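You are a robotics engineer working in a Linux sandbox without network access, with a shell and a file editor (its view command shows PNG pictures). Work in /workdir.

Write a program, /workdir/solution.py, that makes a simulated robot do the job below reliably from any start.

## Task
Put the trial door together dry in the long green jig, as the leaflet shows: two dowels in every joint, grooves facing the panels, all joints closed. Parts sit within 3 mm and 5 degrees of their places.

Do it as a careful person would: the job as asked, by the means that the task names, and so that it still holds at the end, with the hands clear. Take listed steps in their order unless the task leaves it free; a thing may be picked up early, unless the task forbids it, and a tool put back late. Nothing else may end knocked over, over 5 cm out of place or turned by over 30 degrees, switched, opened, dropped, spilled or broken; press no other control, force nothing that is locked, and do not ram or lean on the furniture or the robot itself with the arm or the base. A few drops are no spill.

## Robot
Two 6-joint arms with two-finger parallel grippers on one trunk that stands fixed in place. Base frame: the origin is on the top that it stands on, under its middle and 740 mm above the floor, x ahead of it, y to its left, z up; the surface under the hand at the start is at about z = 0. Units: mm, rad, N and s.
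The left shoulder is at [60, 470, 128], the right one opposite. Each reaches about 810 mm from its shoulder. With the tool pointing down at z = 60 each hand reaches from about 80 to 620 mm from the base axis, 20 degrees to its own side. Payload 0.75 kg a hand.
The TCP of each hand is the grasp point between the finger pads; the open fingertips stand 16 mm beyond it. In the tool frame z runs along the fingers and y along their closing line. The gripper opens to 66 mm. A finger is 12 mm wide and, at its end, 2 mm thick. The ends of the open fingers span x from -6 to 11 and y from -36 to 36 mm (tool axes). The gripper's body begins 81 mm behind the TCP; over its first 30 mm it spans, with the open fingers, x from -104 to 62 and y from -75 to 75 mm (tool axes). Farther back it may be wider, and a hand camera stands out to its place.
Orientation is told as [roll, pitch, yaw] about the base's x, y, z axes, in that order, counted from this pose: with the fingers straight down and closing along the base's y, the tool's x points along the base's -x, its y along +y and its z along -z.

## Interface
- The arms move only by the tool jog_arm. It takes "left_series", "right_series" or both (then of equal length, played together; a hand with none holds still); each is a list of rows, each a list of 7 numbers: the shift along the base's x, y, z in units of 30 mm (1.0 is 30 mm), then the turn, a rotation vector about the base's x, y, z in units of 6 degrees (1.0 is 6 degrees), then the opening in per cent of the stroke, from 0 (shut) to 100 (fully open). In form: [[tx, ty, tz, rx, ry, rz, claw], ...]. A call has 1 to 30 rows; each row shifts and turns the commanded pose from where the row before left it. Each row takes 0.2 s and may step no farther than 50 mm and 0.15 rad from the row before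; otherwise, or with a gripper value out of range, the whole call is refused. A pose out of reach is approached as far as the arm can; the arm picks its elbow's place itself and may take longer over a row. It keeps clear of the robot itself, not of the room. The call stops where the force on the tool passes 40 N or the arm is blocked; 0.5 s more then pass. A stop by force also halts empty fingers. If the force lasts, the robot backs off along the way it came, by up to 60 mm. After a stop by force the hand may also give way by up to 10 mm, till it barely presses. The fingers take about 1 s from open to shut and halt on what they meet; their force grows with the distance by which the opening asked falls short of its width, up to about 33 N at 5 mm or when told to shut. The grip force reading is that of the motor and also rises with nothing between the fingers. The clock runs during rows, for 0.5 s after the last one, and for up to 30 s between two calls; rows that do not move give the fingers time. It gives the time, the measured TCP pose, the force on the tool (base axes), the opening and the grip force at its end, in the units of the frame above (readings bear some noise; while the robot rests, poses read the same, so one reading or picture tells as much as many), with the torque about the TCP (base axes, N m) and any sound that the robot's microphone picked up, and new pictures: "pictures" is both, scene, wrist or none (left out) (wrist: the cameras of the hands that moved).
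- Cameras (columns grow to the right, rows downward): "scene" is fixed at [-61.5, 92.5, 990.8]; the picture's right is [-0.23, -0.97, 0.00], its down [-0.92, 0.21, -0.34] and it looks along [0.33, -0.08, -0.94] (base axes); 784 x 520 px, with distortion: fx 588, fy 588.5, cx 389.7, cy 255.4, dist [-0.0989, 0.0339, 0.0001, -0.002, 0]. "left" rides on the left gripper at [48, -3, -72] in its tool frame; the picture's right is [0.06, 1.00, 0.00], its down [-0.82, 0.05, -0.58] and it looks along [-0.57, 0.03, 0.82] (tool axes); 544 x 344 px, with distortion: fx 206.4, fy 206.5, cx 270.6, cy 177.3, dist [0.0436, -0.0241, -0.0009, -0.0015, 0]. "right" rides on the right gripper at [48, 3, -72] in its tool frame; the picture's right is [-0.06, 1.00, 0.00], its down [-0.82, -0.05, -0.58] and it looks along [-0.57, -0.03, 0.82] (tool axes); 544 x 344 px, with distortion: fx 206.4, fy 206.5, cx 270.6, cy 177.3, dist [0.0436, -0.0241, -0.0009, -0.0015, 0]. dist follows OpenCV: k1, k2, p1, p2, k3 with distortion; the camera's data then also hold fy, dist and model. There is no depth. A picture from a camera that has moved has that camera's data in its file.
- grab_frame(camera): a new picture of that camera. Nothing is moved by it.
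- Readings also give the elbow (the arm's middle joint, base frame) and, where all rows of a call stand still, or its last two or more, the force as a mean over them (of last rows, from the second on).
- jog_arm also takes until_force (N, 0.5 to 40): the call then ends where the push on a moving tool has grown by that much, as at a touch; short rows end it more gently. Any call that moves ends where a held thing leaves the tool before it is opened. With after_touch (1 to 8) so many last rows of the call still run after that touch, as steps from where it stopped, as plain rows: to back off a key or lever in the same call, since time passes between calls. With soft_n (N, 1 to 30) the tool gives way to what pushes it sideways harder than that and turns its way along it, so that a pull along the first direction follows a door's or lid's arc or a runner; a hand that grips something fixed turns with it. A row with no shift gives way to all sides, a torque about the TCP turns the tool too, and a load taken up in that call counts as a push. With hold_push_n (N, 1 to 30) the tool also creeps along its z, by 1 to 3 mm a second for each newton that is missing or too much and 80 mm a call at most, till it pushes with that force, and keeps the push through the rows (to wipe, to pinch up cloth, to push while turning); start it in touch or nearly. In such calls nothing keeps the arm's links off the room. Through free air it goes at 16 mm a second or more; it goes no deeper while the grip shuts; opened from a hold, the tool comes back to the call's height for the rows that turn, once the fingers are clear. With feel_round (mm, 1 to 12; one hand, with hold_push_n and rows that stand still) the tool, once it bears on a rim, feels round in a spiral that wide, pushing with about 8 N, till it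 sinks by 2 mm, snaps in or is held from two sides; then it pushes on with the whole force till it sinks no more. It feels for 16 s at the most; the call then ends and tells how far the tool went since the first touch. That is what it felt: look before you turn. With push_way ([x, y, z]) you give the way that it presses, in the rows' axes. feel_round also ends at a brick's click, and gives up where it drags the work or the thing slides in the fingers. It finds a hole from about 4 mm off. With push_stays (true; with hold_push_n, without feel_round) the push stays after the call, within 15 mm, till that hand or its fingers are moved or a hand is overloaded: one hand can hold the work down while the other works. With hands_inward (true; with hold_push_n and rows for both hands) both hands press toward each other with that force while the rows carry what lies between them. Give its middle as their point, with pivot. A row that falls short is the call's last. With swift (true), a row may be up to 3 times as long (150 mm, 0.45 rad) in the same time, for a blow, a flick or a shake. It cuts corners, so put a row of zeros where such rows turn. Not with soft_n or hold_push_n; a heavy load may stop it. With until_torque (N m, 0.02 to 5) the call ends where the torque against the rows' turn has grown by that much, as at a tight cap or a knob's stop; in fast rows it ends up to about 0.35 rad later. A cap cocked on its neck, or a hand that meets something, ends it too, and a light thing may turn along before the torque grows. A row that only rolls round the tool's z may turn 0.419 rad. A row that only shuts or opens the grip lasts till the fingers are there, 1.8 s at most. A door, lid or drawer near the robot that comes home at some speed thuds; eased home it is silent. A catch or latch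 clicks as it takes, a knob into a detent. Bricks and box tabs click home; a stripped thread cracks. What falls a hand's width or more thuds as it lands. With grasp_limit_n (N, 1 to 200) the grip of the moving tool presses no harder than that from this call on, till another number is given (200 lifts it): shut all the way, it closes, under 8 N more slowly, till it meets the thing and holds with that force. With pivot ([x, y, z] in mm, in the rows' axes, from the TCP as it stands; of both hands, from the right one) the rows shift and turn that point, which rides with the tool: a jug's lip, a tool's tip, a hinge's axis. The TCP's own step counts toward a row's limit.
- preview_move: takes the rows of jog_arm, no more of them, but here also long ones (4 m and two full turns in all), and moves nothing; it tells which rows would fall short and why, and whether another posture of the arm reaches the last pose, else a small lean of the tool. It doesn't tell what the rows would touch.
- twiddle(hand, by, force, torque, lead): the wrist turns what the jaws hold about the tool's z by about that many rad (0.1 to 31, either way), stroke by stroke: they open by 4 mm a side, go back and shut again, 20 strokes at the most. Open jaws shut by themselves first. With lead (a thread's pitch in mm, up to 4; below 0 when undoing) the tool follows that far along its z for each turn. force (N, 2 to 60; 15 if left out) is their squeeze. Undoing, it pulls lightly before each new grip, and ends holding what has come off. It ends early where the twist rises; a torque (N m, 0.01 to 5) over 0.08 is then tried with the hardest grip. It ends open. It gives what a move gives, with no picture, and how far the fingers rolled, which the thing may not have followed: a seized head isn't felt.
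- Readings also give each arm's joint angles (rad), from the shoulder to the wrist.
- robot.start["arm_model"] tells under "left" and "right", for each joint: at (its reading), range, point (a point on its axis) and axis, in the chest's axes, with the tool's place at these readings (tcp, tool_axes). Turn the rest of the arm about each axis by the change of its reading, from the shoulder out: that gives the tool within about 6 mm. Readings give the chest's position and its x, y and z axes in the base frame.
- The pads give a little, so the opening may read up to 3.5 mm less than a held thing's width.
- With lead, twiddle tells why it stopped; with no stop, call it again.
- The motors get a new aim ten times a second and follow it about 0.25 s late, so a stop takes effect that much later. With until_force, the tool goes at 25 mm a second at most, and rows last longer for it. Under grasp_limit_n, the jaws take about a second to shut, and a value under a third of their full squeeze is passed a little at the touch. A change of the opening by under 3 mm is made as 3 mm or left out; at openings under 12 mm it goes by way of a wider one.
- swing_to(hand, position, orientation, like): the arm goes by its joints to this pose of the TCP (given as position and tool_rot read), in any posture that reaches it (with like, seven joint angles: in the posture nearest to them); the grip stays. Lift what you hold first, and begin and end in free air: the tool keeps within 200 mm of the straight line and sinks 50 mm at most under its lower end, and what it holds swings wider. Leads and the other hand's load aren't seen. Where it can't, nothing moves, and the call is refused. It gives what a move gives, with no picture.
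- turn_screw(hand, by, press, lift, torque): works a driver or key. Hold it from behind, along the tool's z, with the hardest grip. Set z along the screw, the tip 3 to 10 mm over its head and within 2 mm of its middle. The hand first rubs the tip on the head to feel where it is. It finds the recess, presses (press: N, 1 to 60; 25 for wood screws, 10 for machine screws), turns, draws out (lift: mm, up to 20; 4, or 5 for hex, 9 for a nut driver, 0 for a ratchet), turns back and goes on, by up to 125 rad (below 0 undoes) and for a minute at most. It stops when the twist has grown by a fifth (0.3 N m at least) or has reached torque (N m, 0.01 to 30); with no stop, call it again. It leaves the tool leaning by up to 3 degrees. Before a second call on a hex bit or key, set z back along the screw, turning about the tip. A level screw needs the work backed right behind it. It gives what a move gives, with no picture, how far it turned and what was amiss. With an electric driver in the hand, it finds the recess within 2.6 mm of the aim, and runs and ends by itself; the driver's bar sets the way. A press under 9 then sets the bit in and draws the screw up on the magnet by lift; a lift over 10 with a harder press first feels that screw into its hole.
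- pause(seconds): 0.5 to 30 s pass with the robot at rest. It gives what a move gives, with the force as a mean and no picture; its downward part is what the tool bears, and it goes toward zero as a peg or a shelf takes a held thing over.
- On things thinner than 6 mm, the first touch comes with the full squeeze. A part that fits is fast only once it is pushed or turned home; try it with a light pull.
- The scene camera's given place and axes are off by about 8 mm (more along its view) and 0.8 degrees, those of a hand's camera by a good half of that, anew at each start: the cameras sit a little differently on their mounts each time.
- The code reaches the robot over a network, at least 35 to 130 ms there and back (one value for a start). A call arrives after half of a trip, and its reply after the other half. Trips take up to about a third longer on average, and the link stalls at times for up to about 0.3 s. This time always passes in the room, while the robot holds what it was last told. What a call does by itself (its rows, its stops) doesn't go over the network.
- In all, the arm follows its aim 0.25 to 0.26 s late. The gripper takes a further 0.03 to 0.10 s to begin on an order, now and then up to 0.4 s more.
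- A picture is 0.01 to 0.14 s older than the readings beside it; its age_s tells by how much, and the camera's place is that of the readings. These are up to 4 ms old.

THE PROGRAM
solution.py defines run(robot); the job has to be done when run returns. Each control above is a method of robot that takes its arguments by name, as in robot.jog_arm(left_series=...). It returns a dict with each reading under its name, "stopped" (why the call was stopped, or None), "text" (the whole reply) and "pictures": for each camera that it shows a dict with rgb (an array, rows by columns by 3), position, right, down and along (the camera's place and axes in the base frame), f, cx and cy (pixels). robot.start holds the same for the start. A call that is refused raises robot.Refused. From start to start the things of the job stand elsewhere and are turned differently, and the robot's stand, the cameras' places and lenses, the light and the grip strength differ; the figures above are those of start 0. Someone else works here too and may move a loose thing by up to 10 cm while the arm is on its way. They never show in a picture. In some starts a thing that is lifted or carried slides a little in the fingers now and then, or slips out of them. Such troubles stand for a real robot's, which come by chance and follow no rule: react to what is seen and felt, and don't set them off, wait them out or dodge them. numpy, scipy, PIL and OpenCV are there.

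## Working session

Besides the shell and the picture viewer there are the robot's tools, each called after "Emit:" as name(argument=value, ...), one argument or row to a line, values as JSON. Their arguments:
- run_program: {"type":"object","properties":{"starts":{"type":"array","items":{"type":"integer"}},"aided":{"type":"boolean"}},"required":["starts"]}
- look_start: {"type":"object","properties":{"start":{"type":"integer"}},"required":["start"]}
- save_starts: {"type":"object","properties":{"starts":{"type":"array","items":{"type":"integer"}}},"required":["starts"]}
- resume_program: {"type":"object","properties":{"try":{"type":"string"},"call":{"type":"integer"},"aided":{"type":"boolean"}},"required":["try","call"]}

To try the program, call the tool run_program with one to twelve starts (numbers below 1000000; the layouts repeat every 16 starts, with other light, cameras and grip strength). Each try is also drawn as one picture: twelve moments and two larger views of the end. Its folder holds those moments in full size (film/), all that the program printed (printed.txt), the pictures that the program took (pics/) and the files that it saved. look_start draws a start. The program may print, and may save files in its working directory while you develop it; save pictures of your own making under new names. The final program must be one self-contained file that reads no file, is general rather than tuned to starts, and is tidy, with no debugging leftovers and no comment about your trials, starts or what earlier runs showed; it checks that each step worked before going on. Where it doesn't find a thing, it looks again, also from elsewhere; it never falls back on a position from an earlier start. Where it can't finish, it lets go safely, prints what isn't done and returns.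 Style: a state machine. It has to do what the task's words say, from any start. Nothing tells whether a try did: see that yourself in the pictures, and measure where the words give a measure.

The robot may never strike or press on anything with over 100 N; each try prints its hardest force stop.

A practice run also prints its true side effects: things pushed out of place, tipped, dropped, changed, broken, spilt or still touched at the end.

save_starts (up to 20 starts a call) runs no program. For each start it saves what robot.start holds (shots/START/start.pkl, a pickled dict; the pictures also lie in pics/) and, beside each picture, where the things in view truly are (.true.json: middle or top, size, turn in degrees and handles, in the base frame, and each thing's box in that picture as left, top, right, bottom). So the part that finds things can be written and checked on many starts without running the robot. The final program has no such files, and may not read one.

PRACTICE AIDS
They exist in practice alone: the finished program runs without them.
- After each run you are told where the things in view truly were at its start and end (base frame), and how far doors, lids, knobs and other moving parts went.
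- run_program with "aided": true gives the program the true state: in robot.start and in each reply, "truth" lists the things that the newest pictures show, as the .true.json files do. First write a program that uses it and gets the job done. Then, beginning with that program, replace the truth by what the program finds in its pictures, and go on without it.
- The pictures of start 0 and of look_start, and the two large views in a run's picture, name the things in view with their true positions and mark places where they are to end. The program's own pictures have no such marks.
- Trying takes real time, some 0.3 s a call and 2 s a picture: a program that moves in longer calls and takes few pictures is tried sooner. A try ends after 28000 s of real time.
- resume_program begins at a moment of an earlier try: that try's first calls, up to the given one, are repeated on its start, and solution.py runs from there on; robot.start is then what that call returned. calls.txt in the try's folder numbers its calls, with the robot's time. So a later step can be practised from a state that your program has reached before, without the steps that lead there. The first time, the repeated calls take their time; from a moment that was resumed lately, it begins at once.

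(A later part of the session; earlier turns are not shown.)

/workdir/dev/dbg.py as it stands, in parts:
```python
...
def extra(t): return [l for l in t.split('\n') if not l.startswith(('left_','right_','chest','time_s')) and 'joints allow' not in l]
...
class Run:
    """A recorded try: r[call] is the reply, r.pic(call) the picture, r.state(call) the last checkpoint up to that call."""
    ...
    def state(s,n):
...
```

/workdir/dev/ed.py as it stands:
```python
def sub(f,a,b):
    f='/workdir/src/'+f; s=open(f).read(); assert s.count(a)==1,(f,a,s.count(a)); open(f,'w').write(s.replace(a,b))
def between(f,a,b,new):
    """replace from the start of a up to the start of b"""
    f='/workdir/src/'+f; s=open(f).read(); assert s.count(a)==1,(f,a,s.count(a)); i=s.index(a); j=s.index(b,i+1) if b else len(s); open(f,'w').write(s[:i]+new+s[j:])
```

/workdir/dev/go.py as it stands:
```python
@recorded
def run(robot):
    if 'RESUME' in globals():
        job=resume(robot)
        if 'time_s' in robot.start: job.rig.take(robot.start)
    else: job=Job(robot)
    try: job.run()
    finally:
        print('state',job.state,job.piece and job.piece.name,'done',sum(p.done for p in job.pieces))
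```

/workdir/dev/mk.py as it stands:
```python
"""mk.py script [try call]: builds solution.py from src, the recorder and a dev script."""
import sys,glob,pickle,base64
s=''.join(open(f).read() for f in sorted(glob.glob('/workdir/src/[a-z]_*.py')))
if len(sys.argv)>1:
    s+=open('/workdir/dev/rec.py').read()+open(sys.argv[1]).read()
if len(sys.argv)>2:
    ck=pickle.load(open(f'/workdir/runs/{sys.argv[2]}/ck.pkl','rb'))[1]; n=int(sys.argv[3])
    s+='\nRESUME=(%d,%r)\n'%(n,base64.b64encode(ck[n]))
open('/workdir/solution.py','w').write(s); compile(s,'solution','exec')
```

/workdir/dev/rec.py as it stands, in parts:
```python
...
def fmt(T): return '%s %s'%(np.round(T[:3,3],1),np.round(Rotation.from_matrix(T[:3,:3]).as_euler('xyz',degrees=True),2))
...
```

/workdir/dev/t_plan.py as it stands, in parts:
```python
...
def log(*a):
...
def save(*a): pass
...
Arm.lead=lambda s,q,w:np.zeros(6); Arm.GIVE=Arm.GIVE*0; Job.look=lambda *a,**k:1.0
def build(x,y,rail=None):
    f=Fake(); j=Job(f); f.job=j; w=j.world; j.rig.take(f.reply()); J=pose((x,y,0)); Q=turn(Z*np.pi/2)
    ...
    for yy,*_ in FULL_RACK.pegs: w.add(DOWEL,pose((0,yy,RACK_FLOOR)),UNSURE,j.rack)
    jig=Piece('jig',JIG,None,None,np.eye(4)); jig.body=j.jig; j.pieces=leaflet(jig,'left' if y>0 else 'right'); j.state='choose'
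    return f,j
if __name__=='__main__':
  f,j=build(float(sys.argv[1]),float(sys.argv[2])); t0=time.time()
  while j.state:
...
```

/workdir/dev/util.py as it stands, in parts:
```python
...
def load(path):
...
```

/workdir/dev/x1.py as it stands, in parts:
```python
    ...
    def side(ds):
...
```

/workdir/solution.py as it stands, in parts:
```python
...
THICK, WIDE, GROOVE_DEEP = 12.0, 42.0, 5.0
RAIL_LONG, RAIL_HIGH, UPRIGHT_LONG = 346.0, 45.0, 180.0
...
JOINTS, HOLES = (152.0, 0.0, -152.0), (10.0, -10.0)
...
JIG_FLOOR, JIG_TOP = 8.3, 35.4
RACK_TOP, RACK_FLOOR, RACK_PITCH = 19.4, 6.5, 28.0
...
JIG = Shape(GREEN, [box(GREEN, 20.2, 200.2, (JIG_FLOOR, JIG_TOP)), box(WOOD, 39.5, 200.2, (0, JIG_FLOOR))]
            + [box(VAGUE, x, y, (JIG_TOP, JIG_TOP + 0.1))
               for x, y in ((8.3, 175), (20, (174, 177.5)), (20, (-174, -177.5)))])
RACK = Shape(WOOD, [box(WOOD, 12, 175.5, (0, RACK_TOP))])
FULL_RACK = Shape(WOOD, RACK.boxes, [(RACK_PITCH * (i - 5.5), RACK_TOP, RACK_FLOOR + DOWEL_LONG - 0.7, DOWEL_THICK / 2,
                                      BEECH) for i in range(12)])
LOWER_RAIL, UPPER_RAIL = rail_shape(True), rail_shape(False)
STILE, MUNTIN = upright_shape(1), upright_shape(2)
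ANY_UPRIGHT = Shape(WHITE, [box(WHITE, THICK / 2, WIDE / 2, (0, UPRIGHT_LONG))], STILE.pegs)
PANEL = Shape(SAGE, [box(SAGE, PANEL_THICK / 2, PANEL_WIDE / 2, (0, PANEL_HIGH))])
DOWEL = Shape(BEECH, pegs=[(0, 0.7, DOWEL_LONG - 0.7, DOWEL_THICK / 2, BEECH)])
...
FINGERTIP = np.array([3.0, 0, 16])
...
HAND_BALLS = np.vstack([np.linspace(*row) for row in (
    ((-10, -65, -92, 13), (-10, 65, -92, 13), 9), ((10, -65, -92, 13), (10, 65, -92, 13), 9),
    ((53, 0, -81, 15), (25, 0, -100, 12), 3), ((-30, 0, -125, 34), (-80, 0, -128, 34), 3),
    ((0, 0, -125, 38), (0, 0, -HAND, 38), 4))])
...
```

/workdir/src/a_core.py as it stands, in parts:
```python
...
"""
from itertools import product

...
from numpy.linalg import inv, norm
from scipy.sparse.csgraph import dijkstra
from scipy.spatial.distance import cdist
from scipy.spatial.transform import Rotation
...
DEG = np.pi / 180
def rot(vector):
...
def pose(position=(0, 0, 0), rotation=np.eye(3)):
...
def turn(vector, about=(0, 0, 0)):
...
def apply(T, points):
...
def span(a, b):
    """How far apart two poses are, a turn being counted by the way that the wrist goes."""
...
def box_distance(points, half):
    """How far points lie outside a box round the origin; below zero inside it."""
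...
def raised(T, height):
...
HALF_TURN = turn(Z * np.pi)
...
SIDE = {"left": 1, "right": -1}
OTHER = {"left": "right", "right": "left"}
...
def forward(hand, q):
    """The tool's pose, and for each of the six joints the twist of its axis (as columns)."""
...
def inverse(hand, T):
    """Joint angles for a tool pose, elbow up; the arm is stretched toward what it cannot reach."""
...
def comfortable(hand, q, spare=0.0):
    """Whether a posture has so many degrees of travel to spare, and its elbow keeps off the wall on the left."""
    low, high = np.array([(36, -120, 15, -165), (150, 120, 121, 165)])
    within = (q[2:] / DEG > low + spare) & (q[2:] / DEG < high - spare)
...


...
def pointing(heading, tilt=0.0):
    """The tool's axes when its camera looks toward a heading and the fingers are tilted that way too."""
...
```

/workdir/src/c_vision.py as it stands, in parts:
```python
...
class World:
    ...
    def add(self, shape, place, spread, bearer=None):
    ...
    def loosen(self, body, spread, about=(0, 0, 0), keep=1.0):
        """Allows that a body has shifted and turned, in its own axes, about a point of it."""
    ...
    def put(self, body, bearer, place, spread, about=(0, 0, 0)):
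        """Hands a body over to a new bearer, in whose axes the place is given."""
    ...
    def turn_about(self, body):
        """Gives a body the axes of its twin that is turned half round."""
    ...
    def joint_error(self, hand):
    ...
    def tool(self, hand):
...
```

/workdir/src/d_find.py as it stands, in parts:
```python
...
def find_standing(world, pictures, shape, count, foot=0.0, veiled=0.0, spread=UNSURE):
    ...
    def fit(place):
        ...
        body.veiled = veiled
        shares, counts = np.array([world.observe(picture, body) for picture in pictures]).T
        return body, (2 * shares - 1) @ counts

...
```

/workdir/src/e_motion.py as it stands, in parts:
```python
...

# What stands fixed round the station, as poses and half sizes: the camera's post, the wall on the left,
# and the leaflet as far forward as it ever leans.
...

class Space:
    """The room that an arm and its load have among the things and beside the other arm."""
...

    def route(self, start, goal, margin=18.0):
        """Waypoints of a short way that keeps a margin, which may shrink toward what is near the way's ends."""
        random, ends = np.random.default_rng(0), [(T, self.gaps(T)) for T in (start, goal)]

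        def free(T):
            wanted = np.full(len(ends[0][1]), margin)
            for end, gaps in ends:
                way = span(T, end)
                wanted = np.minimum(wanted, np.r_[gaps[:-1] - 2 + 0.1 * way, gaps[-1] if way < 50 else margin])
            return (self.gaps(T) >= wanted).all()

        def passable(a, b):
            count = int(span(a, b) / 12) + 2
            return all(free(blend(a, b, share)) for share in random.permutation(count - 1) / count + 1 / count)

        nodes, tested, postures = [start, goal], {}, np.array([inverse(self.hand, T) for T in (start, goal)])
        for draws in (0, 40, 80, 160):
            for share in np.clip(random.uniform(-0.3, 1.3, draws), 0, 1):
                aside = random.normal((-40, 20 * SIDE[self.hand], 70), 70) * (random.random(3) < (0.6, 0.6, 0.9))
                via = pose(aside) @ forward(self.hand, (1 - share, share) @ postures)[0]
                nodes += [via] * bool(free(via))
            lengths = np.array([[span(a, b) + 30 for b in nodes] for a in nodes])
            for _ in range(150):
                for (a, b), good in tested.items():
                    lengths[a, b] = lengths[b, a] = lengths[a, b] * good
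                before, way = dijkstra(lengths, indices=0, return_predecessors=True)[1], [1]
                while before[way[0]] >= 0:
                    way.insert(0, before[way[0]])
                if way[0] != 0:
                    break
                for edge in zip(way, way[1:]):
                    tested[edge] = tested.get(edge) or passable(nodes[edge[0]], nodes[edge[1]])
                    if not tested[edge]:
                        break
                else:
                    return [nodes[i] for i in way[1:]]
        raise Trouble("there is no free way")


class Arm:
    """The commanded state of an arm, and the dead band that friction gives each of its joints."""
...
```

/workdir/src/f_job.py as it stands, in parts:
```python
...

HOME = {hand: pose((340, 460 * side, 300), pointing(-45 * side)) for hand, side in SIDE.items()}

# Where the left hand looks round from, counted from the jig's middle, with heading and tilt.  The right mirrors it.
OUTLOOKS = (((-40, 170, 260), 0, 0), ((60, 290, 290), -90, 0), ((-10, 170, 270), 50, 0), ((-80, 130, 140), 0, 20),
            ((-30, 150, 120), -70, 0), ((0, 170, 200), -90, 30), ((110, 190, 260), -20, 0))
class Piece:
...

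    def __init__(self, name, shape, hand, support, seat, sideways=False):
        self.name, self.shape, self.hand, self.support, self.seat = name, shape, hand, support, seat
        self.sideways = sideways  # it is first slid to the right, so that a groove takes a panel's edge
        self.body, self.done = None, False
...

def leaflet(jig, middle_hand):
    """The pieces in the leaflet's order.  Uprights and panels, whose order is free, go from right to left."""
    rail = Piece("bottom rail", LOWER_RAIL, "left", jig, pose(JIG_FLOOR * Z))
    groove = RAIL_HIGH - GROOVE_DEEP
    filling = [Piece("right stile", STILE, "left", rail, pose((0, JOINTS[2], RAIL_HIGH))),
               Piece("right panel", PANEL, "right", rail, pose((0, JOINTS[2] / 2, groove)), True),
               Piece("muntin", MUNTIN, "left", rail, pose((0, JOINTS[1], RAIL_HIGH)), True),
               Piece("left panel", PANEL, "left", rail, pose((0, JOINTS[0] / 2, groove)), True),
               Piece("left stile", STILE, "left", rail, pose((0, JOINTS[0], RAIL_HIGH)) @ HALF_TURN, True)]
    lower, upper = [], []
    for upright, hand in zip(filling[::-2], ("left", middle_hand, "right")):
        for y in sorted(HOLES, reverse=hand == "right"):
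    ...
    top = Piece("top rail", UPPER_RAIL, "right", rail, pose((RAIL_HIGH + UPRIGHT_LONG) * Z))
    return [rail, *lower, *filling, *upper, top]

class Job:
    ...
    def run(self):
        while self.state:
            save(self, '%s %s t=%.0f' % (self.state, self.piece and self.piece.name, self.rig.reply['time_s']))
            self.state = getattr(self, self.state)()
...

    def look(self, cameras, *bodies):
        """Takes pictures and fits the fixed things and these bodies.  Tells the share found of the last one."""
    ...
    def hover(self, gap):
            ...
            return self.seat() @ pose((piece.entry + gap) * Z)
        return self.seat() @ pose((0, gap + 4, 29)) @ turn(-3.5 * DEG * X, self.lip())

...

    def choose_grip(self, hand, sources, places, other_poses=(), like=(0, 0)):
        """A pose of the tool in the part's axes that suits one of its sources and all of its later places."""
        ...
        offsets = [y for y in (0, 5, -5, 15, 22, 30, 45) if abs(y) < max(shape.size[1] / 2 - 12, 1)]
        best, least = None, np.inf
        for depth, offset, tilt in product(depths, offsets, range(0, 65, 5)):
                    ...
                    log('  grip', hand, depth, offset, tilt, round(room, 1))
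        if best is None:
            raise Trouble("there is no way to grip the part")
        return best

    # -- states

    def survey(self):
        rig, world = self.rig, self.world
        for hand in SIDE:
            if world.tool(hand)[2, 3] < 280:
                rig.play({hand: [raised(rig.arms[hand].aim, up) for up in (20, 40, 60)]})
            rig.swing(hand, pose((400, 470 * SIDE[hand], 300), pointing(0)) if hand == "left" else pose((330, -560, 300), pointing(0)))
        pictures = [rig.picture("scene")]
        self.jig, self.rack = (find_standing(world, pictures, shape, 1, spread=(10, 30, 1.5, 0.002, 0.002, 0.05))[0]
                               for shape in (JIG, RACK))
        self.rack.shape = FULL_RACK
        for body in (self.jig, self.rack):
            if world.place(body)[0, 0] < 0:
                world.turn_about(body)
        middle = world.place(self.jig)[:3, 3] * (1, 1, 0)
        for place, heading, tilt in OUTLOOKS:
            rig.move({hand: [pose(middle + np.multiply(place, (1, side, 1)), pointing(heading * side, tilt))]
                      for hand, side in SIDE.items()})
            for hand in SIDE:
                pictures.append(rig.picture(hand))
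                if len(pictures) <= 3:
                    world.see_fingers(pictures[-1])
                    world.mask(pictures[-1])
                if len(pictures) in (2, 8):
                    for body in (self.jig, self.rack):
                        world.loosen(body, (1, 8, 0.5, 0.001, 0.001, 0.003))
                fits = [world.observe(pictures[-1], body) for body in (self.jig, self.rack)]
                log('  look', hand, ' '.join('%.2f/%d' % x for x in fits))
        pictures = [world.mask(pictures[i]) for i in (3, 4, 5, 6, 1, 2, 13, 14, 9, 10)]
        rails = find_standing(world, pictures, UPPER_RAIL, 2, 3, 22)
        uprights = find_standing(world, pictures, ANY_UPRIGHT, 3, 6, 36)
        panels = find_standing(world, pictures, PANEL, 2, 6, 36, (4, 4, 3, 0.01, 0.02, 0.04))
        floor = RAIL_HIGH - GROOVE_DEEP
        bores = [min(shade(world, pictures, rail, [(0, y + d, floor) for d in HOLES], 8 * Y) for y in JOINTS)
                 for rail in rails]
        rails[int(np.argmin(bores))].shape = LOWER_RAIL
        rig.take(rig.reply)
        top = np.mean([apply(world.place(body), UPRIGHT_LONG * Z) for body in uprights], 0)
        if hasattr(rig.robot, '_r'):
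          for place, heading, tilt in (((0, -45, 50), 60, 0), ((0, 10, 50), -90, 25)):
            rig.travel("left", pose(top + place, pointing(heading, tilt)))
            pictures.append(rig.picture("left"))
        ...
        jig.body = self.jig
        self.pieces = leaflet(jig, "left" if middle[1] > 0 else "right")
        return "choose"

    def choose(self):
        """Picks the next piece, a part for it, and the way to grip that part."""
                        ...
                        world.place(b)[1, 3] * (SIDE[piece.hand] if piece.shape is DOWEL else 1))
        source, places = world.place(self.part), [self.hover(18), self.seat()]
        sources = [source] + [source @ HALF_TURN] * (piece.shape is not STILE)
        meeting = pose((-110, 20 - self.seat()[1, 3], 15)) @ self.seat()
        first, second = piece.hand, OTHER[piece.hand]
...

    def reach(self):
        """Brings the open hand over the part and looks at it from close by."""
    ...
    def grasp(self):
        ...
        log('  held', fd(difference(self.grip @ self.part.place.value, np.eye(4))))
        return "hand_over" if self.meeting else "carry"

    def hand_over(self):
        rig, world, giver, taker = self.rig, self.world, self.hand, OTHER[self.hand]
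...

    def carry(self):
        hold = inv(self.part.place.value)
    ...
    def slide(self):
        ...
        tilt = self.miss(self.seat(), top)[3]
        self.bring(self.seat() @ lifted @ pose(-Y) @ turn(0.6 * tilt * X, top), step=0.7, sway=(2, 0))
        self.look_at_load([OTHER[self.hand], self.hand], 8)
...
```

```bash
cd /workdir && cp -r src /tmp/src_handover && cat > /tmp/e.py <<'E'
exec(open('/workdir/dev/ed.py').read())
F='f_job.py'
sub(F,'seat, sideways=False):','seat, sideways=0):')
sub(F,"# it is first slid to the right, so that a groove takes a panel's edge","# it is slid in from the left (1) or right (-1), so that groove and panel meet")
between(F,'def leaflet(','    lower, upper = [], []','''def leaflet(jig, middle_hand):
    """The pieces in the leaflet's order.  Uprights and panels, whose order is free, begin on the given hand's side."""
    rail = Piece("bottom rail", LOWER_RAIL, "left", jig, pose(JIG_FLOOR * Z))
    groove = RAIL_HIGH - GROOVE_DEEP
    filling = [Piece("right stile", STILE, "left", rail, pose((0, JOINTS[2], RAIL_HIGH))),
               Piece("right panel", PANEL, "right", rail, pose((0, JOINTS[2] / 2, groove))),
               Piece("muntin", MUNTIN, "left", rail, pose((0, JOINTS[1], RAIL_HIGH))),
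               Piece("left panel", PANEL, "right", rail, pose((0, JOINTS[0] / 2, groove))),
               Piece("left stile", STILE, "left", rail, pose((0, JOINTS[0], RAIL_HIGH)) @ HALF_TURN)]
''')
sub(F,'''    return [rail, *lower, *filling, *upper, top]''','''    filling = filling[::-SIDE[middle_hand]]
    for piece in filling[1:]:
        piece.sideways = -SIDE[middle_hand]
    return [rail, *lower, *filling, *upper, top]''')
sub(F,'''pose((0, gap + 4, 29)) @ turn(-3.5 * DEG * X, self.lip())''','''pose((0, piece.sideways * (gap + 4), 29)) @ turn(-3.5 * DEG * piece.sideways * X, self.lip())''')
sub(F,'''lifted @ pose(-Y) @ turn''','''lifted @ pose(-self.piece.sideways * Y) @ turn''')
sub(F,'"left" if middle[1] > 0 else "right"','"left" if middle[1] > 25 else "right"')
between(F,'        meeting = pose((-110','    def reach(self)','''        for self.hand in (piece.hand, OTHER[piece.hand]):
            source, self.grip = self.choose_grip(self.hand, sources, places)
            if source is not None:
                if source is not sources[0]:
                    world.turn_about(self.part)
                return "reach"
        raise Trouble("there is no way to grip the part")

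''')
sub(F,'best, least = None, np.inf','best, least = (None, None), np.inf')
sub(F,'''        if best is None:
            raise Trouble("there is no way to grip the part")
''','')
between(F,'    def hand_over(self)','    def carry(self)','')
sub(F,'"hand_over" if self.meeting else "carry"','"carry"')
E
python3 /tmp/e.py
sed -i "s/'left' if y>0 else 'right'/first/; s/def build(x,y,rail=None)/def build(x,y,first,rail=None)/; s/float(sys.argv\[2\]))/float(sys.argv[2]),sys.argv[3])/" dev/t_plan.py
t(){ python3 dev/t_plan.py $1 $2 $3 2>&1 | grep -v "dowel under\|^ \|Trace" | cut -c1-150 | sed "1i == $*"; }
(t 327 0 left > /tmp/a.txt & t 327 50 left > /tmp/b.txt; wait;t 327 50 right > /tmp/c.txt & t 327 105 left > /tmp/d.txt; wait ); cat /tmp/[abcd].txt
```

```text
== 327 0 left
bottom rail                  t=  49 cpu=  0 grip left 13 -5 0 4.4; watch right 180 57 72 12
left stile                   t= 345 cpu=  2 grip left 20 0 0 42.0; watch right 180 45 72 12; press left 0
left panel                   t= 385 cpu=  2 grip right 20 0 35 27.2; watch left 180 45 60 34
muntin                       t= 458 cpu=  3 grip left 20 0 30 11.2; watch right 180 45 72 12; press left 20
right panel                  t= 506 cpu=  4 grip right 20 0 0 43.3; watch left 180 45 72 12
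TROUBLE choose right stile there is no way to grip the part {}
Trouble: there is no way to grip the part
== 327 50 left
bottom rail                  t=  48 cpu=  0 grip left 13 -5 0 4.4; watch right 180 57 72 12
left stile                   t= 339 cpu=  2 grip left 20 0 0 42.0; watch right 180 45 72 12; press left 0
left panel                   t= 381 cpu=  3 grip right 20 0 45 23.6; watch left 180 70 72 34
muntin                       t= 455 cpu=  4 grip left 20 0 20 11.7; watch right 180 45 72 12; press left 10
right panel                  t= 500 cpu=  4 grip right 20 0 10 48.1; watch left 180 45 72 12
TROUBLE choose right stile there is no way to grip the part {}
Trouble: there is no way to grip the part
== 327 50 right
bottom rail                  t=  48 cpu=  0 grip left 13 -5 0 4.4; watch right 180 57 72 12
right stile                  t= 382 cpu=  3 grip left 20 0 45 35.6; watch right 180 57 72 12; press right 0
right panel                  t= 423 cpu=  3 grip right 20 0 25 28.7; watch left 180 45 72 12
muntin                       t= 491 cpu=  4 grip left 20 0 5 15.4; watch right 180 45 72 34; press left 10
TROUBLE carry left panel there is no free way {'grip right': '12 45 50 -3.0', 'watch left': '180 45 72 12'}
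Trouble: there is no free way
== 327 105 left
TROUBLE carry bottom rail there is no free way {'grip left': '13 -5 0 4.4'}
Trouble: there is no free way
```

```bash
cd /workdir && cat > /tmp/t.py <<'E'
exec(open('/workdir/dev/dbg.py').read())
r=Run('018_start7')
for n in range(425,431):
    d=r[n]; print(n,d['call'],list(d['args']),np.delete(d['right_joint angles'],2)/DEG,extra(d['text'])[:2])
j=r.state(430); print(inverse('right',j.rig.arms['right'].aim)/DEG, j.world.joint_error('right')/DEG)
import glob
for f in sorted(glob.glob('runs/0*/rec.pkl')):
    R=pickle.load(open(f,'rb'))
    for i,(n,k,x) in enumerate(R):
        if 'out of reach' in x['text'] and 'left_joint angles' in x: print(f,i,list(k),[np.round(np.delete(x[h+'_joint angles'],2)/DEG) for h in SIDE],[l for l in extra(x['text']) if 'reach' in l][0][:200])
print([ (np.round(np.array(a['range'])/DEG)) for a in R[0][2]['arm_model']['left']['joints']] if 'arm_model' in R[0][2] else '')
d=pickle.load(open('shots/0/start.pkl','rb')); print(d['arm_model']['left'])
E
python3 /tmp/t.py 2>&1 | cut -c1-900
```

```text
425 grab_frame ['camera'] [  36.38   19.71   63.71   11.8   114.31 -145.02] ['taken']
426 jog_arm ['right_series'] [ 63.31  45.61  15.53   5.33  98.38 -30.6 ] []
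427 jog_arm ['left_series'] [ 63.2   46.81  13.01   5.33  99.69 -30.6 ] []
428 jog_arm ['left_series'] [ 63.2   46.81  13.01   5.33  99.69 -30.6 ] []
429 grab_frame ['camera'] [ 63.2   46.81  13.01   5.33  99.69 -30.6 ] ['taken']
430 grab_frame ['camera'] [ 63.2   46.81  13.01   5.33  99.69 -30.6 ] ['taken']
[ 62.97  44.71  15.41   5.53  98.34 -30.89] [-1.35 -0.7   0.1   2.68  3.04  5.12]
runs/009_start0/rec.pkl 36 ['left_series'] [array([ 65.,  10., 118.,  18.,   1., -19.]), array([ 39., -10., 118.,  25.,  50., -49.])] left hand out of reach, approached as far as the arm can: row 4 (row 4: the arm can't take that pose from this posture; short by 25.0 mm and 0.017 rad)
runs/011_start0/rec.pkl 3 ['left_series', 'right_series'] [array([ 58.,  14.,  90.,  -4.,  74., -33.]), array([  66.,    8.,  122.,  173.,   17., -175.])] right hand out of reach, approached as far as the arm can: row 4 (row 4: joint 4, 6 at its end (1 is at the shoulder); short by 11.0 mm and 0.052 rad)
runs/015_start0/rec.pkl 2 ['right_series'] [array([  0.,  -2.,  79.,   0., 104.,  -0.]), array([ 63.,  42.,  18.,   0., 121.,  63.])] right hand out of reach, approached as far as the arm can: row 2 (row 2: the arm is stretched; short by 9.0 mm and 0.0 rad)
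runs/015_start7/rec.pkl 3 ['right_series'] [array([  0.,  -2.,  80.,  -0., 103.,  -0.]), array([ 64.,  44.,  18.,   0., 118.,  63.])] right hand out of reach, approached as far as the arm can: row 1 (row 1: the arm is stretched; short by 11.0 mm and 0.0 rad)
runs/016_start0/rec.pkl 2 ['right_series'] [array([  0.,  -2.,  79.,   0., 104.,   0.]), array([ 63.,  42.,  18.,   0., 121.,  63.])] right hand out of reach, approached as far as the arm can: row 2 (row 2: the arm is stretched; short by 9.0 mm and 0.0 rad)
runs/016_start2/rec.pkl 3 ['right_series'] [array([  0.,  -2.,  80.,  -0., 103.,   0.]), array([ 62.,  37.,  19.,   0., 120.,  62.])] right hand out of reach, approached as far as the arm can: row 2 (row 2: joint 5 at its end (1 is at the shoulder); short by 5.0 mm and 0.0 rad)
runs/016_start7/rec.pkl 3 ['right_series'] [array([  0.,  -2.,  80.,  -0., 103.,  -0.]), array([ 64.,  44.,  18.,   0., 118.,  63.])] right hand out of reach, approached as far as the arm can: row 1 (row 1: the arm is stretched; short by 11.0 mm and 0.0 rad)
Traceback (most recent call last):
  File "/tmp/t.py", line 11, in <module>
    print([ (np.round(np.array(a['range'])/DEG)) for a in R[0][2]['arm_model']['left']['joints']] if 'arm_model' in R[0][2] else '')
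                                                          ~~~~~~~~~~~~~~~~~~~~~~~~~~~~^^^^^^^^^^
KeyError: 'joints'
```

```bash
cd /workdir && cat > /tmp/t.py <<'E'
__name__='x'
exec(open('/workdir/dev/t_plan.py').read())
for y in (25,50,75):
  for first,idx in (('left',11),('right',10)):
    f,j=build(322,y,first); w=j.world
    for p in j.pieces[:idx]:
        p.body=next(b for b in w.bodies if b.shape is p.shape and b.bearer in (None,j.rack)); w.put(p.body,p.support.body,p.seat,UNSURE); p.done=True
    j.piece=p=j.pieces[idx]; j.part=next(b for b in w.bodies if b.shape is p.shape and b.bearer is None); hand=p.hand; side=SIDE[hand]; shape=p.shape
    sp=Space(j.rig,hand,5.,[j.part],[HOME[OTHER[hand]]],shape.size[0]+16); out=[]
    for depth,offset,tilt in product((20,16,12),(0,5,10) if shape is STILE else (0,15,30,40,47),range(30,60,3)):
        grip=pose((0,offset*side,shape.size[2]-depth),pointing(-90*side,tilt))@pose(-FINGERTIP)
        apart=(box_distance(apply(grip,HAND_BALLS[:,:3])-shape.limits.mean(0),shape.size/2)-HAND_BALLS[:,3]).min()
        room=sp.gaps(j.seat()@grip)[:-1].min()
        if min(room,apart)>1: out.append((round(inverse(hand,j.hover(10)@grip)[2]/DEG,1),round(inverse(hand,j.seat()@grip)[2]/DEG,1),depth,offset,tilt,round(room,1),round(apart,1)))
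    print(y,p.name,[tuple(map(float,o)) for o in sorted(out)[::-1][:5]])
E
python3 /tmp/t.py
```

```text
25 right stile [(11.3, 52.8, 12.0, 10.0, 45.0, 3.3, 79.1), (11.3, 50.7, 12.0, 5.0, 45.0, 3.3, 75.3), (11.3, 48.4, 12.0, 0.0, 45.0, 3.3, 70.6), (11.3, 48.3, 16.0, 10.0, 42.0, 4.7, 76.3), (11.3, 47.2, 12.0, 10.0, 42.0, 8.7, 79.0)]
25 left panel [(55.2, 73.4, 16.0, 47.0, 45.0, 2.2, 75.7), (54.1, 72.7, 12.0, 47.0, 45.0, 3.4, 78.3), (52.7, 71.5, 16.0, 40.0, 45.0, 2.2, 70.4), (51.5, 70.8, 12.0, 40.0, 45.0, 3.9, 72.6), (51.1, 70.5, 20.0, 47.0, 42.0, 3.4, 72.5)]
50 right stile [(37.2, 62.0, 12.0, 10.0, 45.0, 3.3, 79.1), (33.9, 60.3, 12.0, 5.0, 45.0, 3.3, 75.3), (30.1, 58.5, 12.0, 0.0, 45.0, 3.3, 70.6), (29.3, 58.4, 16.0, 10.0, 42.0, 4.7, 76.3), (26.5, 57.5, 12.0, 10.0, 42.0, 8.7, 79.0)]
50 left panel [(44.7, 66.3, 16.0, 47.0, 45.0, 2.2, 75.7), (43.2, 65.6, 12.0, 47.0, 45.0, 3.4, 78.3), (41.2, 64.1, 16.0, 40.0, 45.0, 2.2, 70.4), (39.6, 63.4, 12.0, 40.0, 45.0, 3.9, 72.6), (39.0, 63.0, 20.0, 47.0, 42.0, 3.4, 72.5)]
75 right stile [(49.9, 69.6, 12.0, 10.0, 45.0, 3.3, 79.1), (47.8, 68.2, 12.0, 5.0, 45.0, 3.3, 75.3), (45.6, 66.7, 12.0, 0.0, 45.0, 3.3, 70.6), (45.1, 66.5, 16.0, 10.0, 42.0, 4.7, 76.3), (43.7, 65.8, 12.0, 10.0, 42.0, 8.7, 79.0)]
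75 left panel [(28.3, 58.0, 16.0, 47.0, 45.0, 2.2, 75.7), (25.4, 57.2, 12.0, 47.0, 45.0, 3.4, 78.3), (19.4, 55.4, 16.0, 40.0, 45.0, 2.2, 70.4), (11.3, 54.5, 12.0, 40.0, 45.0, 3.9, 72.6), (11.3, 54.1, 20.0, 47.0, 42.0, 3.4, 72.5)]
```

```bash
cd /workdir && cat > /tmp/e.py <<'E'
exec(open('/workdir/dev/ed.py').read())
F='f_job.py'
sub('a_core.py','(36, -120, 15, -165)','(26, -120, 15, -165)')
sub(F,'"left" if middle[1] > 25 else "right"','"left" if middle[1] > 62 else "right"')
between(F,'    def choose_grip(','    # -- states','''    def choose_grip(self, hand, sources):
        """One of the part's poses, and a pose of the tool in its axes that suits it there and at its seat."""
        shape, side, places = self.piece.shape, SIDE[hand], (self.hover(APPROACH), self.seat())
        space = Space(self.rig, hand, 5.0, [self.part], [HOME[OTHER[hand]]], shape.size[0] + 16)
        facing = HALF_TURN if self.seat()[0, 0] < 0 else np.eye(4)
        depths = {DOWEL: (9,), LOWER_RAIL: (13,)}.get(shape, (20, 16, 12))
        offsets = [y for y in (0, 5, -5, 15, 30, 40, 46) if abs(y) < max(shape.size[1] / 2 - 12, 1)]
        best, least = (None, None), np.inf
        for depth, offset, tilt in product(depths, offsets, range(0, 63, 3)):
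            cost = tilt + abs(offset) - depth
            grip = facing @ pose((0, offset * side, shape.size[2] - depth), pointing(-90 * side, tilt)) @ pose(-FINGERTIP)
            apart = box_distance(apply(grip, HAND_BALLS[:, :3]) - shape.limits.mean(0), shape.size / 2)
            if cost >= least or (apart < HAND_BALLS[:, 3] + 3).any():
                continue
            cost += 2 * max(48 - inverse(hand, places[0] @ grip)[2] / DEG, 0)
            later = min(space.room(place @ grip, 7) for place in places)
            for source in sources:
                room = min(later, *(space.room(raised(source @ grip, up), 4) for up in (0, 25, 50)))
                if room > -1 and cost + 4 * max(5 - room, 0) < least:
                    best, least = (source, grip), cost + 4 * max(5 - room, 0)
                    log('  grip', hand, depth, offset, tilt, round(room, 1), round(inverse(hand, places[0] @ grip)[2] / DEG))
        return best

''')
sub(F,'source, places = world.place(self.part), [self.hover(18), self.seat()]','source = world.place(self.part)')
sub(F,'self.choose_grip(self.hand, sources, places)','self.choose_grip(self.hand, sources)')
s=open('/workdir/src/'+F).read().replace('hover(18)','hover(APPROACH)').replace('\n# Where the left hand looks','APPROACH = 13.0  # the gap up to which a part is carried before it is aimed by sight\n\n# Where the left hand looks'); open('/workdir/src/'+F,'w').write(s)
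E
python3 /tmp/e.py
cat > dev/tp <<'E'
#!/bin/bash
python3 /workdir/dev/t_plan.py $1 $2 $3 2>&1 | grep -v "dowel under\|^ \|Trace" | cut -c1-150 | sed "1i == $*"
E
chmod +x dev/tp; t=dev/tp
($t 327 0 right > /tmp/a.txt & $t 327 52 right > /tmp/b.txt; wait;$t 314 99 left > /tmp/c.txt & $t 327 100 left > /tmp/d.txt; wait ); cat /tmp/[abcd].txt
```

```text
== 327 0 right
bottom rail                  t=  31 cpu=  0 grip left 13 -5 0 4.4 50; watch right 180 57 72 12
right stile                  t= 318 cpu=  3 grip left 20 0 57 39.6 51; watch right 180 57 72 34; press right 0
right panel                  t= 357 cpu=  3 grip right 20 0 12 30.9 47; watch left 180 45 72 12
muntin                       t= 425 cpu=  4 grip left 20 0 12 17.1 50; watch right 180 45 72 34; press left 20
left panel                   t= 471 cpu=  8 grip right 12 0 45 6.2 43; watch left 180 45 72 12
left stile                   t= 531 cpu=  8 grip left 20 0 0 11.7 58; watch right 180 45 82 12; press left 0
dowel in the left stile      t= 577 cpu=  9 grip left 9 0 0 6.6 58; watch right 180 45 72 12; press left 0
dowel in the left stile      t= 622 cpu=  9 grip left 9 0 0 6.6 63; watch right 180 45 72 12; press left 0
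dowel in the muntin          t= 663 cpu= 10 grip right 9 0 27 5.8 47; watch left 180 45 72 12; press right 20
dowel in the muntin          t= 706 cpu= 10 grip right 9 0 24 5.9 49; watch left 180 45 72 12; press right 20
dowel in the right stile     t= 750 cpu= 11 grip right 9 0 0 6.6 58; watch left 180 45 72 12; press right 0
dowel in the right stile     t= 796 cpu= 11 grip right 9 0 0 6.6 63; watch left 180 45 72 12; press right 0
top rail                     t= 926 cpu= 13 grip right 20 0 30 12.8 52; watch left 180 45 72 34; press right 0
== 327 52 right
bottom rail                  t=  30 cpu=  0 grip left 13 -5 0 4.4 70; watch right 180 57 72 12
right stile                  t= 340 cpu=  3 grip left 20 0 42 39.5 47; watch right 180 57 72 12; press right 0
right panel                  t= 385 cpu=  4 grip right 20 0 24 29.5 47; watch left 180 45 72 12
muntin                       t= 449 cpu=  5 grip left 20 0 0 14.3 51; watch right 180 45 72 34; press left 5
TROUBLE carry left panel there is no free way {'grip right': '16 46 45 2.2 40', 'watch left': '180 45 72 12'}
Trouble: there is no free way
== 314 99 left
bottom rail                  t=  36 cpu=  1 grip left 13 -5 0 4.4 85; watch right 180 57 72 12
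left stile                   t= 323 cpu=  4 grip left 20 0 0 42.0 88; watch right 180 45 72 12; press left 0
left panel                   t= 362 cpu=  6 grip right 20 0 51 21.5 53; watch left 180 22 60 12
muntin                       t= 431 cpu=  8 grip left 20 0 6 13.8 50; watch right 180 45 72 12; press left 0
right panel                  t= 478 cpu=  9 grip right 20 0 15 50.1 50; watch left 180 45 72 12
TROUBLE reach right stile there is no free way {'grip left': '20 0 39 3.6 48'}
Trouble: there is no free way
== 327 100 left
bottom rail                  t=  33 cpu=  2 grip left 13 -5 0 4.4 83; watch right 180 57 72 12
left stile                   t= 318 cpu=  4 grip left 20 0 0 42.0 86; watch right 180 45 72 12; press left 0
left panel                   t= 370 cpu=  6 grip right 20 0 51 21.5 50; watch left 180 22 60 12
muntin                       t= 440 cpu=  7 grip left 20 0 6 13.8 47; watch right 180 45 72 12; press left 0
TROUBLE carry right panel there is no free way {'grip right': '20 0 18 51.0 52', 'watch left': '180 45 72 12'}
Trouble: there is no free way
```

```bash
cd /workdir && cat > /tmp/e.py <<'E'
exec(open('/workdir/dev/ed.py').read())
F='e_motion.py'
sub('a_core.py','from itertools import product','from itertools import product, takewhile')
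sub('a_core.py','from scipy.sparse.csgraph import dijkstra\n','')
between(F,"# What stands fixed round","class Space",'''# What stands fixed round the station, as poses and half sizes: the camera's post, the walls on the left
# and behind the bench, and the two leaflets as far forward as they may lean.
FIXTURES = [(pose((0, 0, 400)), (25, 25, 400)), (pose((300, 700, 400)), (900, 90, 900)),
            (pose((760, 0, 400)), (90, 1200, 900))]
FIXTURES += [(pose((465, y, 0), rot(Y * 31 * DEG)) @ pose((50, 0, 150)), (50, 290, 150)) for y in (40, -780)]
LEVERS = np.array([450, 450, 350, 220, 220, 180])  # about how far the hand goes as each joint turns


def joint_line(start, end, step):
    return list(np.linspace(start, end, int(norm((end - start) * LEVERS) / step) + 2)[1:])


''')
between(F,'    def route(','class Arm','''    def route(self, start, goal, margin=18.0):
        """Waypoints of a short way that keeps a margin, which may shrink toward what is near the way's ends."""
        random, ends = np.random.default_rng(0), [(T, self.gaps(T)) for T in (start, goal)]

        def free(q):
            T, wanted = forward(self.hand, q)[0], margin
            for end, gaps in ends:
                way = span(T, end)
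                wanted = np.minimum(wanted, np.r_[gaps[:-1] - 2 + 0.08 * way, gaps[-1] if way < 50 else margin])
            return np.allclose(inverse(self.hand, T), q) and (self.gaps(T) >= wanted).all()

        def grow(tree, aim):
            branch = min(tree, key=lambda path: norm((path[-1] - aim) * LEVERS))
            steps = list(takewhile(free, joint_line(branch[-1], aim, 12)))
            tree += [branch + steps[:count] for count in (len(steps) // 2, len(steps)) if count]
            return branch + steps

        roots = np.array([inverse(self.hand, T) for T in (start, goal)])
        trees, aim, paths = [[[root]] for root in roots], roots[1], [None, None]
        for attempt in range(1500):
            first = attempt % 2
            paths[first] = grow(trees[first], aim)
            paths[1 - first] = grow(trees[1 - first], paths[first][-1])
            if np.allclose(paths[0][-1], paths[1][-1]):
                break
            share = np.clip(random.uniform(-0.5, 1.5), 0, 1)
            aim = (1 - share, share) @ roots + random.normal(0, random.choice((25, 60, 150)), 6) / LEVERS
        else:
            raise Trouble("there is no free way")
        way = paths[0] + paths[1][-2::-1]
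        for _ in range(80 * bool(attempt)):
            a, b = sorted(random.choice(len(way), 2, replace=False))
            shortcut = joint_line(way[a], way[b], 12)
            if len(shortcut) < b - a and all(map(free, random.permutation(shortcut))):
                way[a + 1:b + 1] = shortcut
        return [forward(self.hand, q)[0] for q in way[:0:-2][::-1]]


''')
E
python3 /tmp/e.py;  t=dev/tp
($t 327 0 right > /tmp/a.txt & $t 327 52 right > /tmp/b.txt; wait;$t 314 99 left > /tmp/c.txt & $t 327 100 left > /tmp/d.txt; wait ); cat /tmp/[abcd].txt
```

```text
== 327 0 right
bottom rail                  t=  39 cpu=  1 grip left 13 -5 0 4.4 50; watch right 180 57 72 12
right stile                  t= 389 cpu=  6 grip left 20 0 57 39.6 51; watch right 180 57 72 34; press right 0
right panel                  t= 435 cpu=  7 grip right 20 0 12 30.9 47; watch left 180 45 72 12
muntin                       t= 516 cpu=  8 grip left 20 0 12 17.1 50; watch right 180 45 72 34; press left 20
left panel                   t= 578 cpu= 12 grip right 12 0 45 6.2 43; watch left 180 45 72 12
left stile                   t= 658 cpu= 14 grip left 20 0 0 11.7 58; watch right 180 45 82 12; press left 0
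dowel in the left stile      t= 717 cpu= 15 grip left 9 0 0 6.6 58; watch right 180 45 72 12; press left 0
dowel in the left stile      t= 769 cpu= 16 grip left 9 0 0 6.6 63; watch right 180 45 72 12; press left 0
dowel in the muntin          t= 818 cpu= 17 grip right 9 0 27 5.8 47; watch left 180 45 72 12; press right 20
dowel in the muntin          t= 870 cpu= 17 grip right 9 0 24 5.9 49; watch left 180 45 72 12; press right 20
dowel in the right stile     t= 923 cpu= 18 grip right 9 0 0 6.6 58; watch left 180 45 72 12; press right 0
dowel in the right stile     t= 979 cpu= 19 grip right 9 0 0 6.6 63; watch left 180 45 72 12; press right 0
top rail                     t=1133 cpu= 22 grip right 20 0 30 12.8 52; watch left 180 45 72 34; press right 0
== 327 52 right
bottom rail                  t=  39 cpu=  1 grip left 13 -5 0 4.4 70; watch right 180 57 72 12
right stile                  t= 434 cpu=  6 grip left 20 0 42 39.5 47; watch right 180 57 72 12; press right 0
right panel                  t= 484 cpu=  8 grip right 20 0 24 29.5 47; watch left 180 45 72 12
muntin                       t= 561 cpu=  9 grip left 20 0 0 14.3 51; watch right 180 45 72 34; press left 5
left panel                   t= 622 cpu= 12 grip right 16 46 45 2.2 40; watch left 180 45 72 12
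left stile                   t= 702 cpu= 14 grip left 20 0 0 11.7 72; watch right 180 45 82 12; press left 0
dowel in the left stile      t= 763 cpu= 16 grip left 9 0 0 6.6 70; watch right 180 45 72 12; press left 0
dowel in the left stile      t= 818 cpu= 17 grip left 9 0 0 6.6 74; watch right 180 45 72 12; press left 0
dowel in the muntin          t= 872 cpu= 17 grip right 9 0 39 5.3 49; watch left 180 45 72 34; press left 5
dowel in the muntin          t= 934 cpu= 18 grip right 9 0 36 5.4 51; watch left 180 45 72 34; press left 10
dowel in the right stile     t= 989 cpu= 18 grip right 9 0 6 6.4 49; watch left 180 45 72 12; press right 0
dowel in the right stile     t=1044 cpu= 19 grip right 9 0 6 6.4 55; watch left 180 45 72 12; press right 0
top rail                     t=1217 cpu= 22 grip right 20 0 39 12.5 49; watch left 180 45 72 34; press right 5
== 314 99 left
bottom rail                  t=  41 cpu=  2 grip left 13 -5 0 4.4 85; watch right 180 57 72 12
left stile                   t= 394 cpu=  8 grip left 20 0 0 42.0 88; watch right 180 45 72 12; press left 0
left panel                   t= 441 cpu= 10 grip right 20 0 51 21.5 53; watch left 180 22 60 12
muntin                       t= 520 cpu= 12 grip left 20 0 6 13.8 50; watch right 180 45 72 12; press left 0
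right panel                  t= 578 cpu= 13 grip right 20 0 15 50.1 50; watch left 180 45 72 12
right stile                  t= 690 cpu= 17 grip left 20 0 39 3.6 48; watch right 180 45 72 12; press right 0
dowel in the left stile      t= 732 cpu= 17 grip left 9 0 0 6.6 81; watch right 180 45 72 12; press left 0
dowel in the left stile      t= 789 cpu= 18 grip left 9 0 0 6.6 84; watch right 180 45 82 12; press left 0
dowel in the muntin          t= 844 cpu= 19 grip left 9 0 3 6.5 47; watch right 180 45 72 12; press left 0
dowel in the muntin          t= 897 cpu= 20 grip left 9 0 0 6.6 50; watch right 180 45 72 12; press left 0
dowel in the right stile     t= 945 cpu= 20 grip right 9 0 15 6.2 49; watch left 180 45 72 12; press right 5
dowel in the right stile     t= 997 cpu= 21 grip right 9 0 12 6.2 51; watch left 180 45 72 12; press right 0
top rail                     t=1178 cpu= 25 grip right 20 5 42 12.0 41; watch left 180 70 72 12; press right 10
== 327 100 left
bottom rail                  t=  40 cpu=  2 grip left 13 -5 0 4.4 83; watch right 180 57 72 12
left stile                   t= 392 cpu=  8 grip left 20 0 0 42.0 86; watch right 180 45 72 12; press left 0
left panel                   t= 451 cpu=  9 grip right 20 0 51 21.5 50; watch left 180 22 60 12
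muntin                       t= 531 cpu= 11 grip left 20 0 6 13.8 47; watch right 180 45 72 12; press left 0
right panel                  t= 587 cpu= 14 grip right 20 0 18 51.0 52; watch left 180 45 72 12
right stile                  t= 696 cpu= 17 grip left 20 0 39 2.6 44; watch right 180 45 72 12; press right 5
dowel in the left stile      t= 739 cpu= 18 grip left 9 0 0 6.6 79; watch right 180 45 82 12; press left 0
dowel in the left stile      t= 797 cpu= 19 grip left 9 0 0 6.6 82; watch right 180 45 82 12; press left 0
dowel in the muntin          t= 851 cpu= 19 grip left 9 0 6 6.4 49; watch right 180 45 72 12; press left 0
dowel in the muntin          t= 904 cpu= 20 grip left 9 0 0 6.6 47; watch right 180 45 72 12; press left 0
dowel in the right stile     t= 952 cpu= 21 grip right 9 0 18 6.1 50; watch left 180 45 72 12; press right 10
dowel in the right stile     t=1002 cpu= 21 grip right 9 0 12 6.2 48; watch left 180 45 72 12; press right 5
top rail                     t=1182 cpu= 25 grip right 20 15 42 12.8 41; watch left 180 57 72 34; press right 15
```

```bash
cd /workdir && cat > /tmp/e.py <<'E'
exec(open('/workdir/dev/ed.py').read())
F='f_job.py'
between(F,'HOME = {','APPROACH = ','''HOME = {"left": pose((350, 460, 300), pointing(-45)), "right": pose((340, -540, 300), pointing(60))}
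''')
between(F,'    def survey(self)','    def choose(self)','''    def survey(self):
        """Finds the jig and the rack, and learns the arms' errors while the hands look round."""
        rig, world = self.rig, self.world
        for hand in SIDE:
            if world.tool(hand)[2, 3] < 280:
                rig.play({hand: [raised(rig.arms[hand].aim, up) for up in (20, 40, 60)]})
            rig.swing(hand, HOME[hand])
        scene, *pictures = (rig.picture(camera) for camera in ("scene", *SIDE))
        self.jig, self.rack = (find_standing(world, [scene], shape, 1, spread=(10, 30, 1.5, 0.002, 0.002, 0.05))[0]
                               for shape in (JIG, RACK))
        self.rack.shape = FULL_RACK
        for body in (self.jig, self.rack):
            if world.place(body)[0, 0] < 0:
                world.turn_about(body)
        for count in range(len(OUTLOOKS)):
            rig.move({hand: [self.outlooks(hand)[count]] for hand in SIDE})
            for hand in SIDE:
                picture = rig.picture(hand)
                if count == 0:
                    world.see_fingers(picture)
                    world.mask(picture)
                if count in (0, 3) and hand == "left":
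                    for body in (self.jig, self.rack):
                        world.loosen(body, (1, 8, 0.5, 0.001, 0.001, 0.003))
                fits = [world.observe(picture, body) for body in (self.jig, self.rack)]
                log('  look', hand, ' '.join('%.2f/%d' % x for x in fits))
                pictures += [picture] * bool(world.tool(hand)[2, 3] > 230)
        self.pictures = [world.mask(picture) for picture in pictures]
        rig.take(rig.reply)
        return "take_stock"

    def take_stock(self):
        """Finds the parts, and tells the rails apart by their bores and the uprights by their grooves."""
        rig, world, pictures = self.rig, self.world, self.pictures
        rails = find_standing(world, pictures, UPPER_RAIL, 2, 3, 22)
        uprights = find_standing(world, pictures, ANY_UPRIGHT, 3, 6, 36)
        for _ in range(2):
            find_standing(world, pictures, PANEL, 1, 6, 36, (4, 4, 3, 0.01, 0.02, 0.04))
        floor = RAIL_HIGH - GROOVE_DEEP
        bores = [min(shade(world, pictures, rail, [(0, y + d, floor) for d in HOLES], 8 * Y) for y in JOINTS)
                 for rail in rails]
        rails[int(np.argmin(bores))].shape = LOWER_RAIL
        rig.take(rig.reply)
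        top = np.mean([apply(world.place(body), UPRIGHT_LONG * Z) for body in uprights], 0)
        for place, heading, tilt in (((0, -45, 50), 60, 0), ((0, 10, 50), -90, 25)):
            rig.travel("left", pose(top + place, pointing(heading, tilt)))
            pictures.append(rig.picture("left"))
            fits = [world.observe(pictures[-1], body) for body in (self.jig, *uprights)]
            log('  look', ' '.join('%.2f/%d' % x for x in fits))
        ends = np.array([[shade(world, pictures, body, [(0, y, UPRIGHT_LONG - z) for z in range(10, 100, 10)], 4.5 * X)
                          for y in (WIDE / 2, -WIDE / 2)] for body in uprights])
        log('bores', np.round(bores, 2), 'ends', np.round(ends, 2).tolist())
        for body, (ahead, behind) in zip(uprights, ends):
            body.shape = MUNTIN if max(ahead, behind) == ends.max(1).min() else STILE
            if behind < ahead:
                world.turn_about(body)
        rig.take(rig.reply)
        log('jig', fmt(world.place(self.jig)), [world.errors[h][0].value / DEG for h in SIDE])
        log('\\n'.join('%s %s' % (b.shape.size, fmt(inv(world.place(self.jig)) @ world.place(b))) for b in world.bodies[1:]))
        self.rack.shape, self.pictures = RACK, []
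        for y, *_ in FULL_RACK.pegs:
            world.add(DOWEL, pose((0, y, RACK_FLOOR)), (0.2, 0.2, 0.3, 0.005, 0.005, 1e-4), self.rack)
        jig = Piece("jig", JIG, None, None, np.eye(4))
        jig.body = self.jig
        self.pieces = leaflet(jig, "left" if world.place(self.jig)[1, 3] > 62 else "right")
        return "choose"

''')
sub(F,'''    def look(self, cameras''','''    def outlooks(self, hand):
        middle, side = self.world.place(self.jig)[:3, 3] * (1, 1, 0), SIDE[hand]
        return [pose(middle + np.multiply(place, (1, side, 1)), pointing(heading * side, tilt))
                for place, heading, tilt in OUTLOOKS]

    def look(self, cameras''')
sub(F,"            save(self, '%s %s t","            if self.state != 'take_stock': save(self, '%s %s t")
sub('d_find.py','''        shares, counts = np.array([world.observe(picture, body) for picture in pictures]).T
''','''        best_first = sorted(pictures, key=lambda picture: -len(world.outline(picture, body)[0]))
        shares, counts = np.array([world.observe(picture, body) for picture in best_first]).T
''')
E
python3 /tmp/e.py; sed -i 's/"left", middle_hand, "right"/"left", "left", "right"/' src/f_job.py; dev/tp 327 0 right | tail -12; python3 dev/mk.py dev/go.py
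```

```text
right stile                  t= 445 cpu=  8 grip left 20 0 57 39.6 51; watch right 180 57 72 34; press right 0
right panel                  t= 491 cpu=  9 grip right 20 0 12 30.9 47; watch left 180 45 72 12
muntin                       t= 574 cpu= 10 grip left 20 0 12 17.1 50; watch right 180 45 72 34; press left 20
left panel                   t= 630 cpu= 14 grip right 12 0 45 6.2 43; watch left 180 45 72 12
left stile                   t= 713 cpu= 15 grip left 20 0 0 11.7 58; watch right 180 45 82 12; press left 0
dowel in the left stile      t= 774 cpu= 17 grip left 9 0 0 6.6 58; watch right 180 45 72 12; press left 0
dowel in the left stile      t= 835 cpu= 18 grip left 9 0 0 6.6 63; watch right 180 45 72 12; press left 0
dowel in the muntin          t= 889 cpu= 19 grip left 9 0 27 5.8 47; watch right 180 45 72 12; press left 20
dowel in the muntin          t= 942 cpu= 19 grip left 9 0 24 5.9 49; watch right 180 45 72 12; press left 20
dowel in the right stile     t= 992 cpu= 20 grip right 9 0 0 6.6 58; watch left 180 45 72 12; press right 0
dowel in the right stile     t=1045 cpu= 20 grip right 9 0 0 6.6 63; watch left 180 45 72 12; press right 0
top rail                     t=1202 cpu= 23 grip right 20 0 30 12.8 52; watch left 180 45 72 34; press right 0
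```

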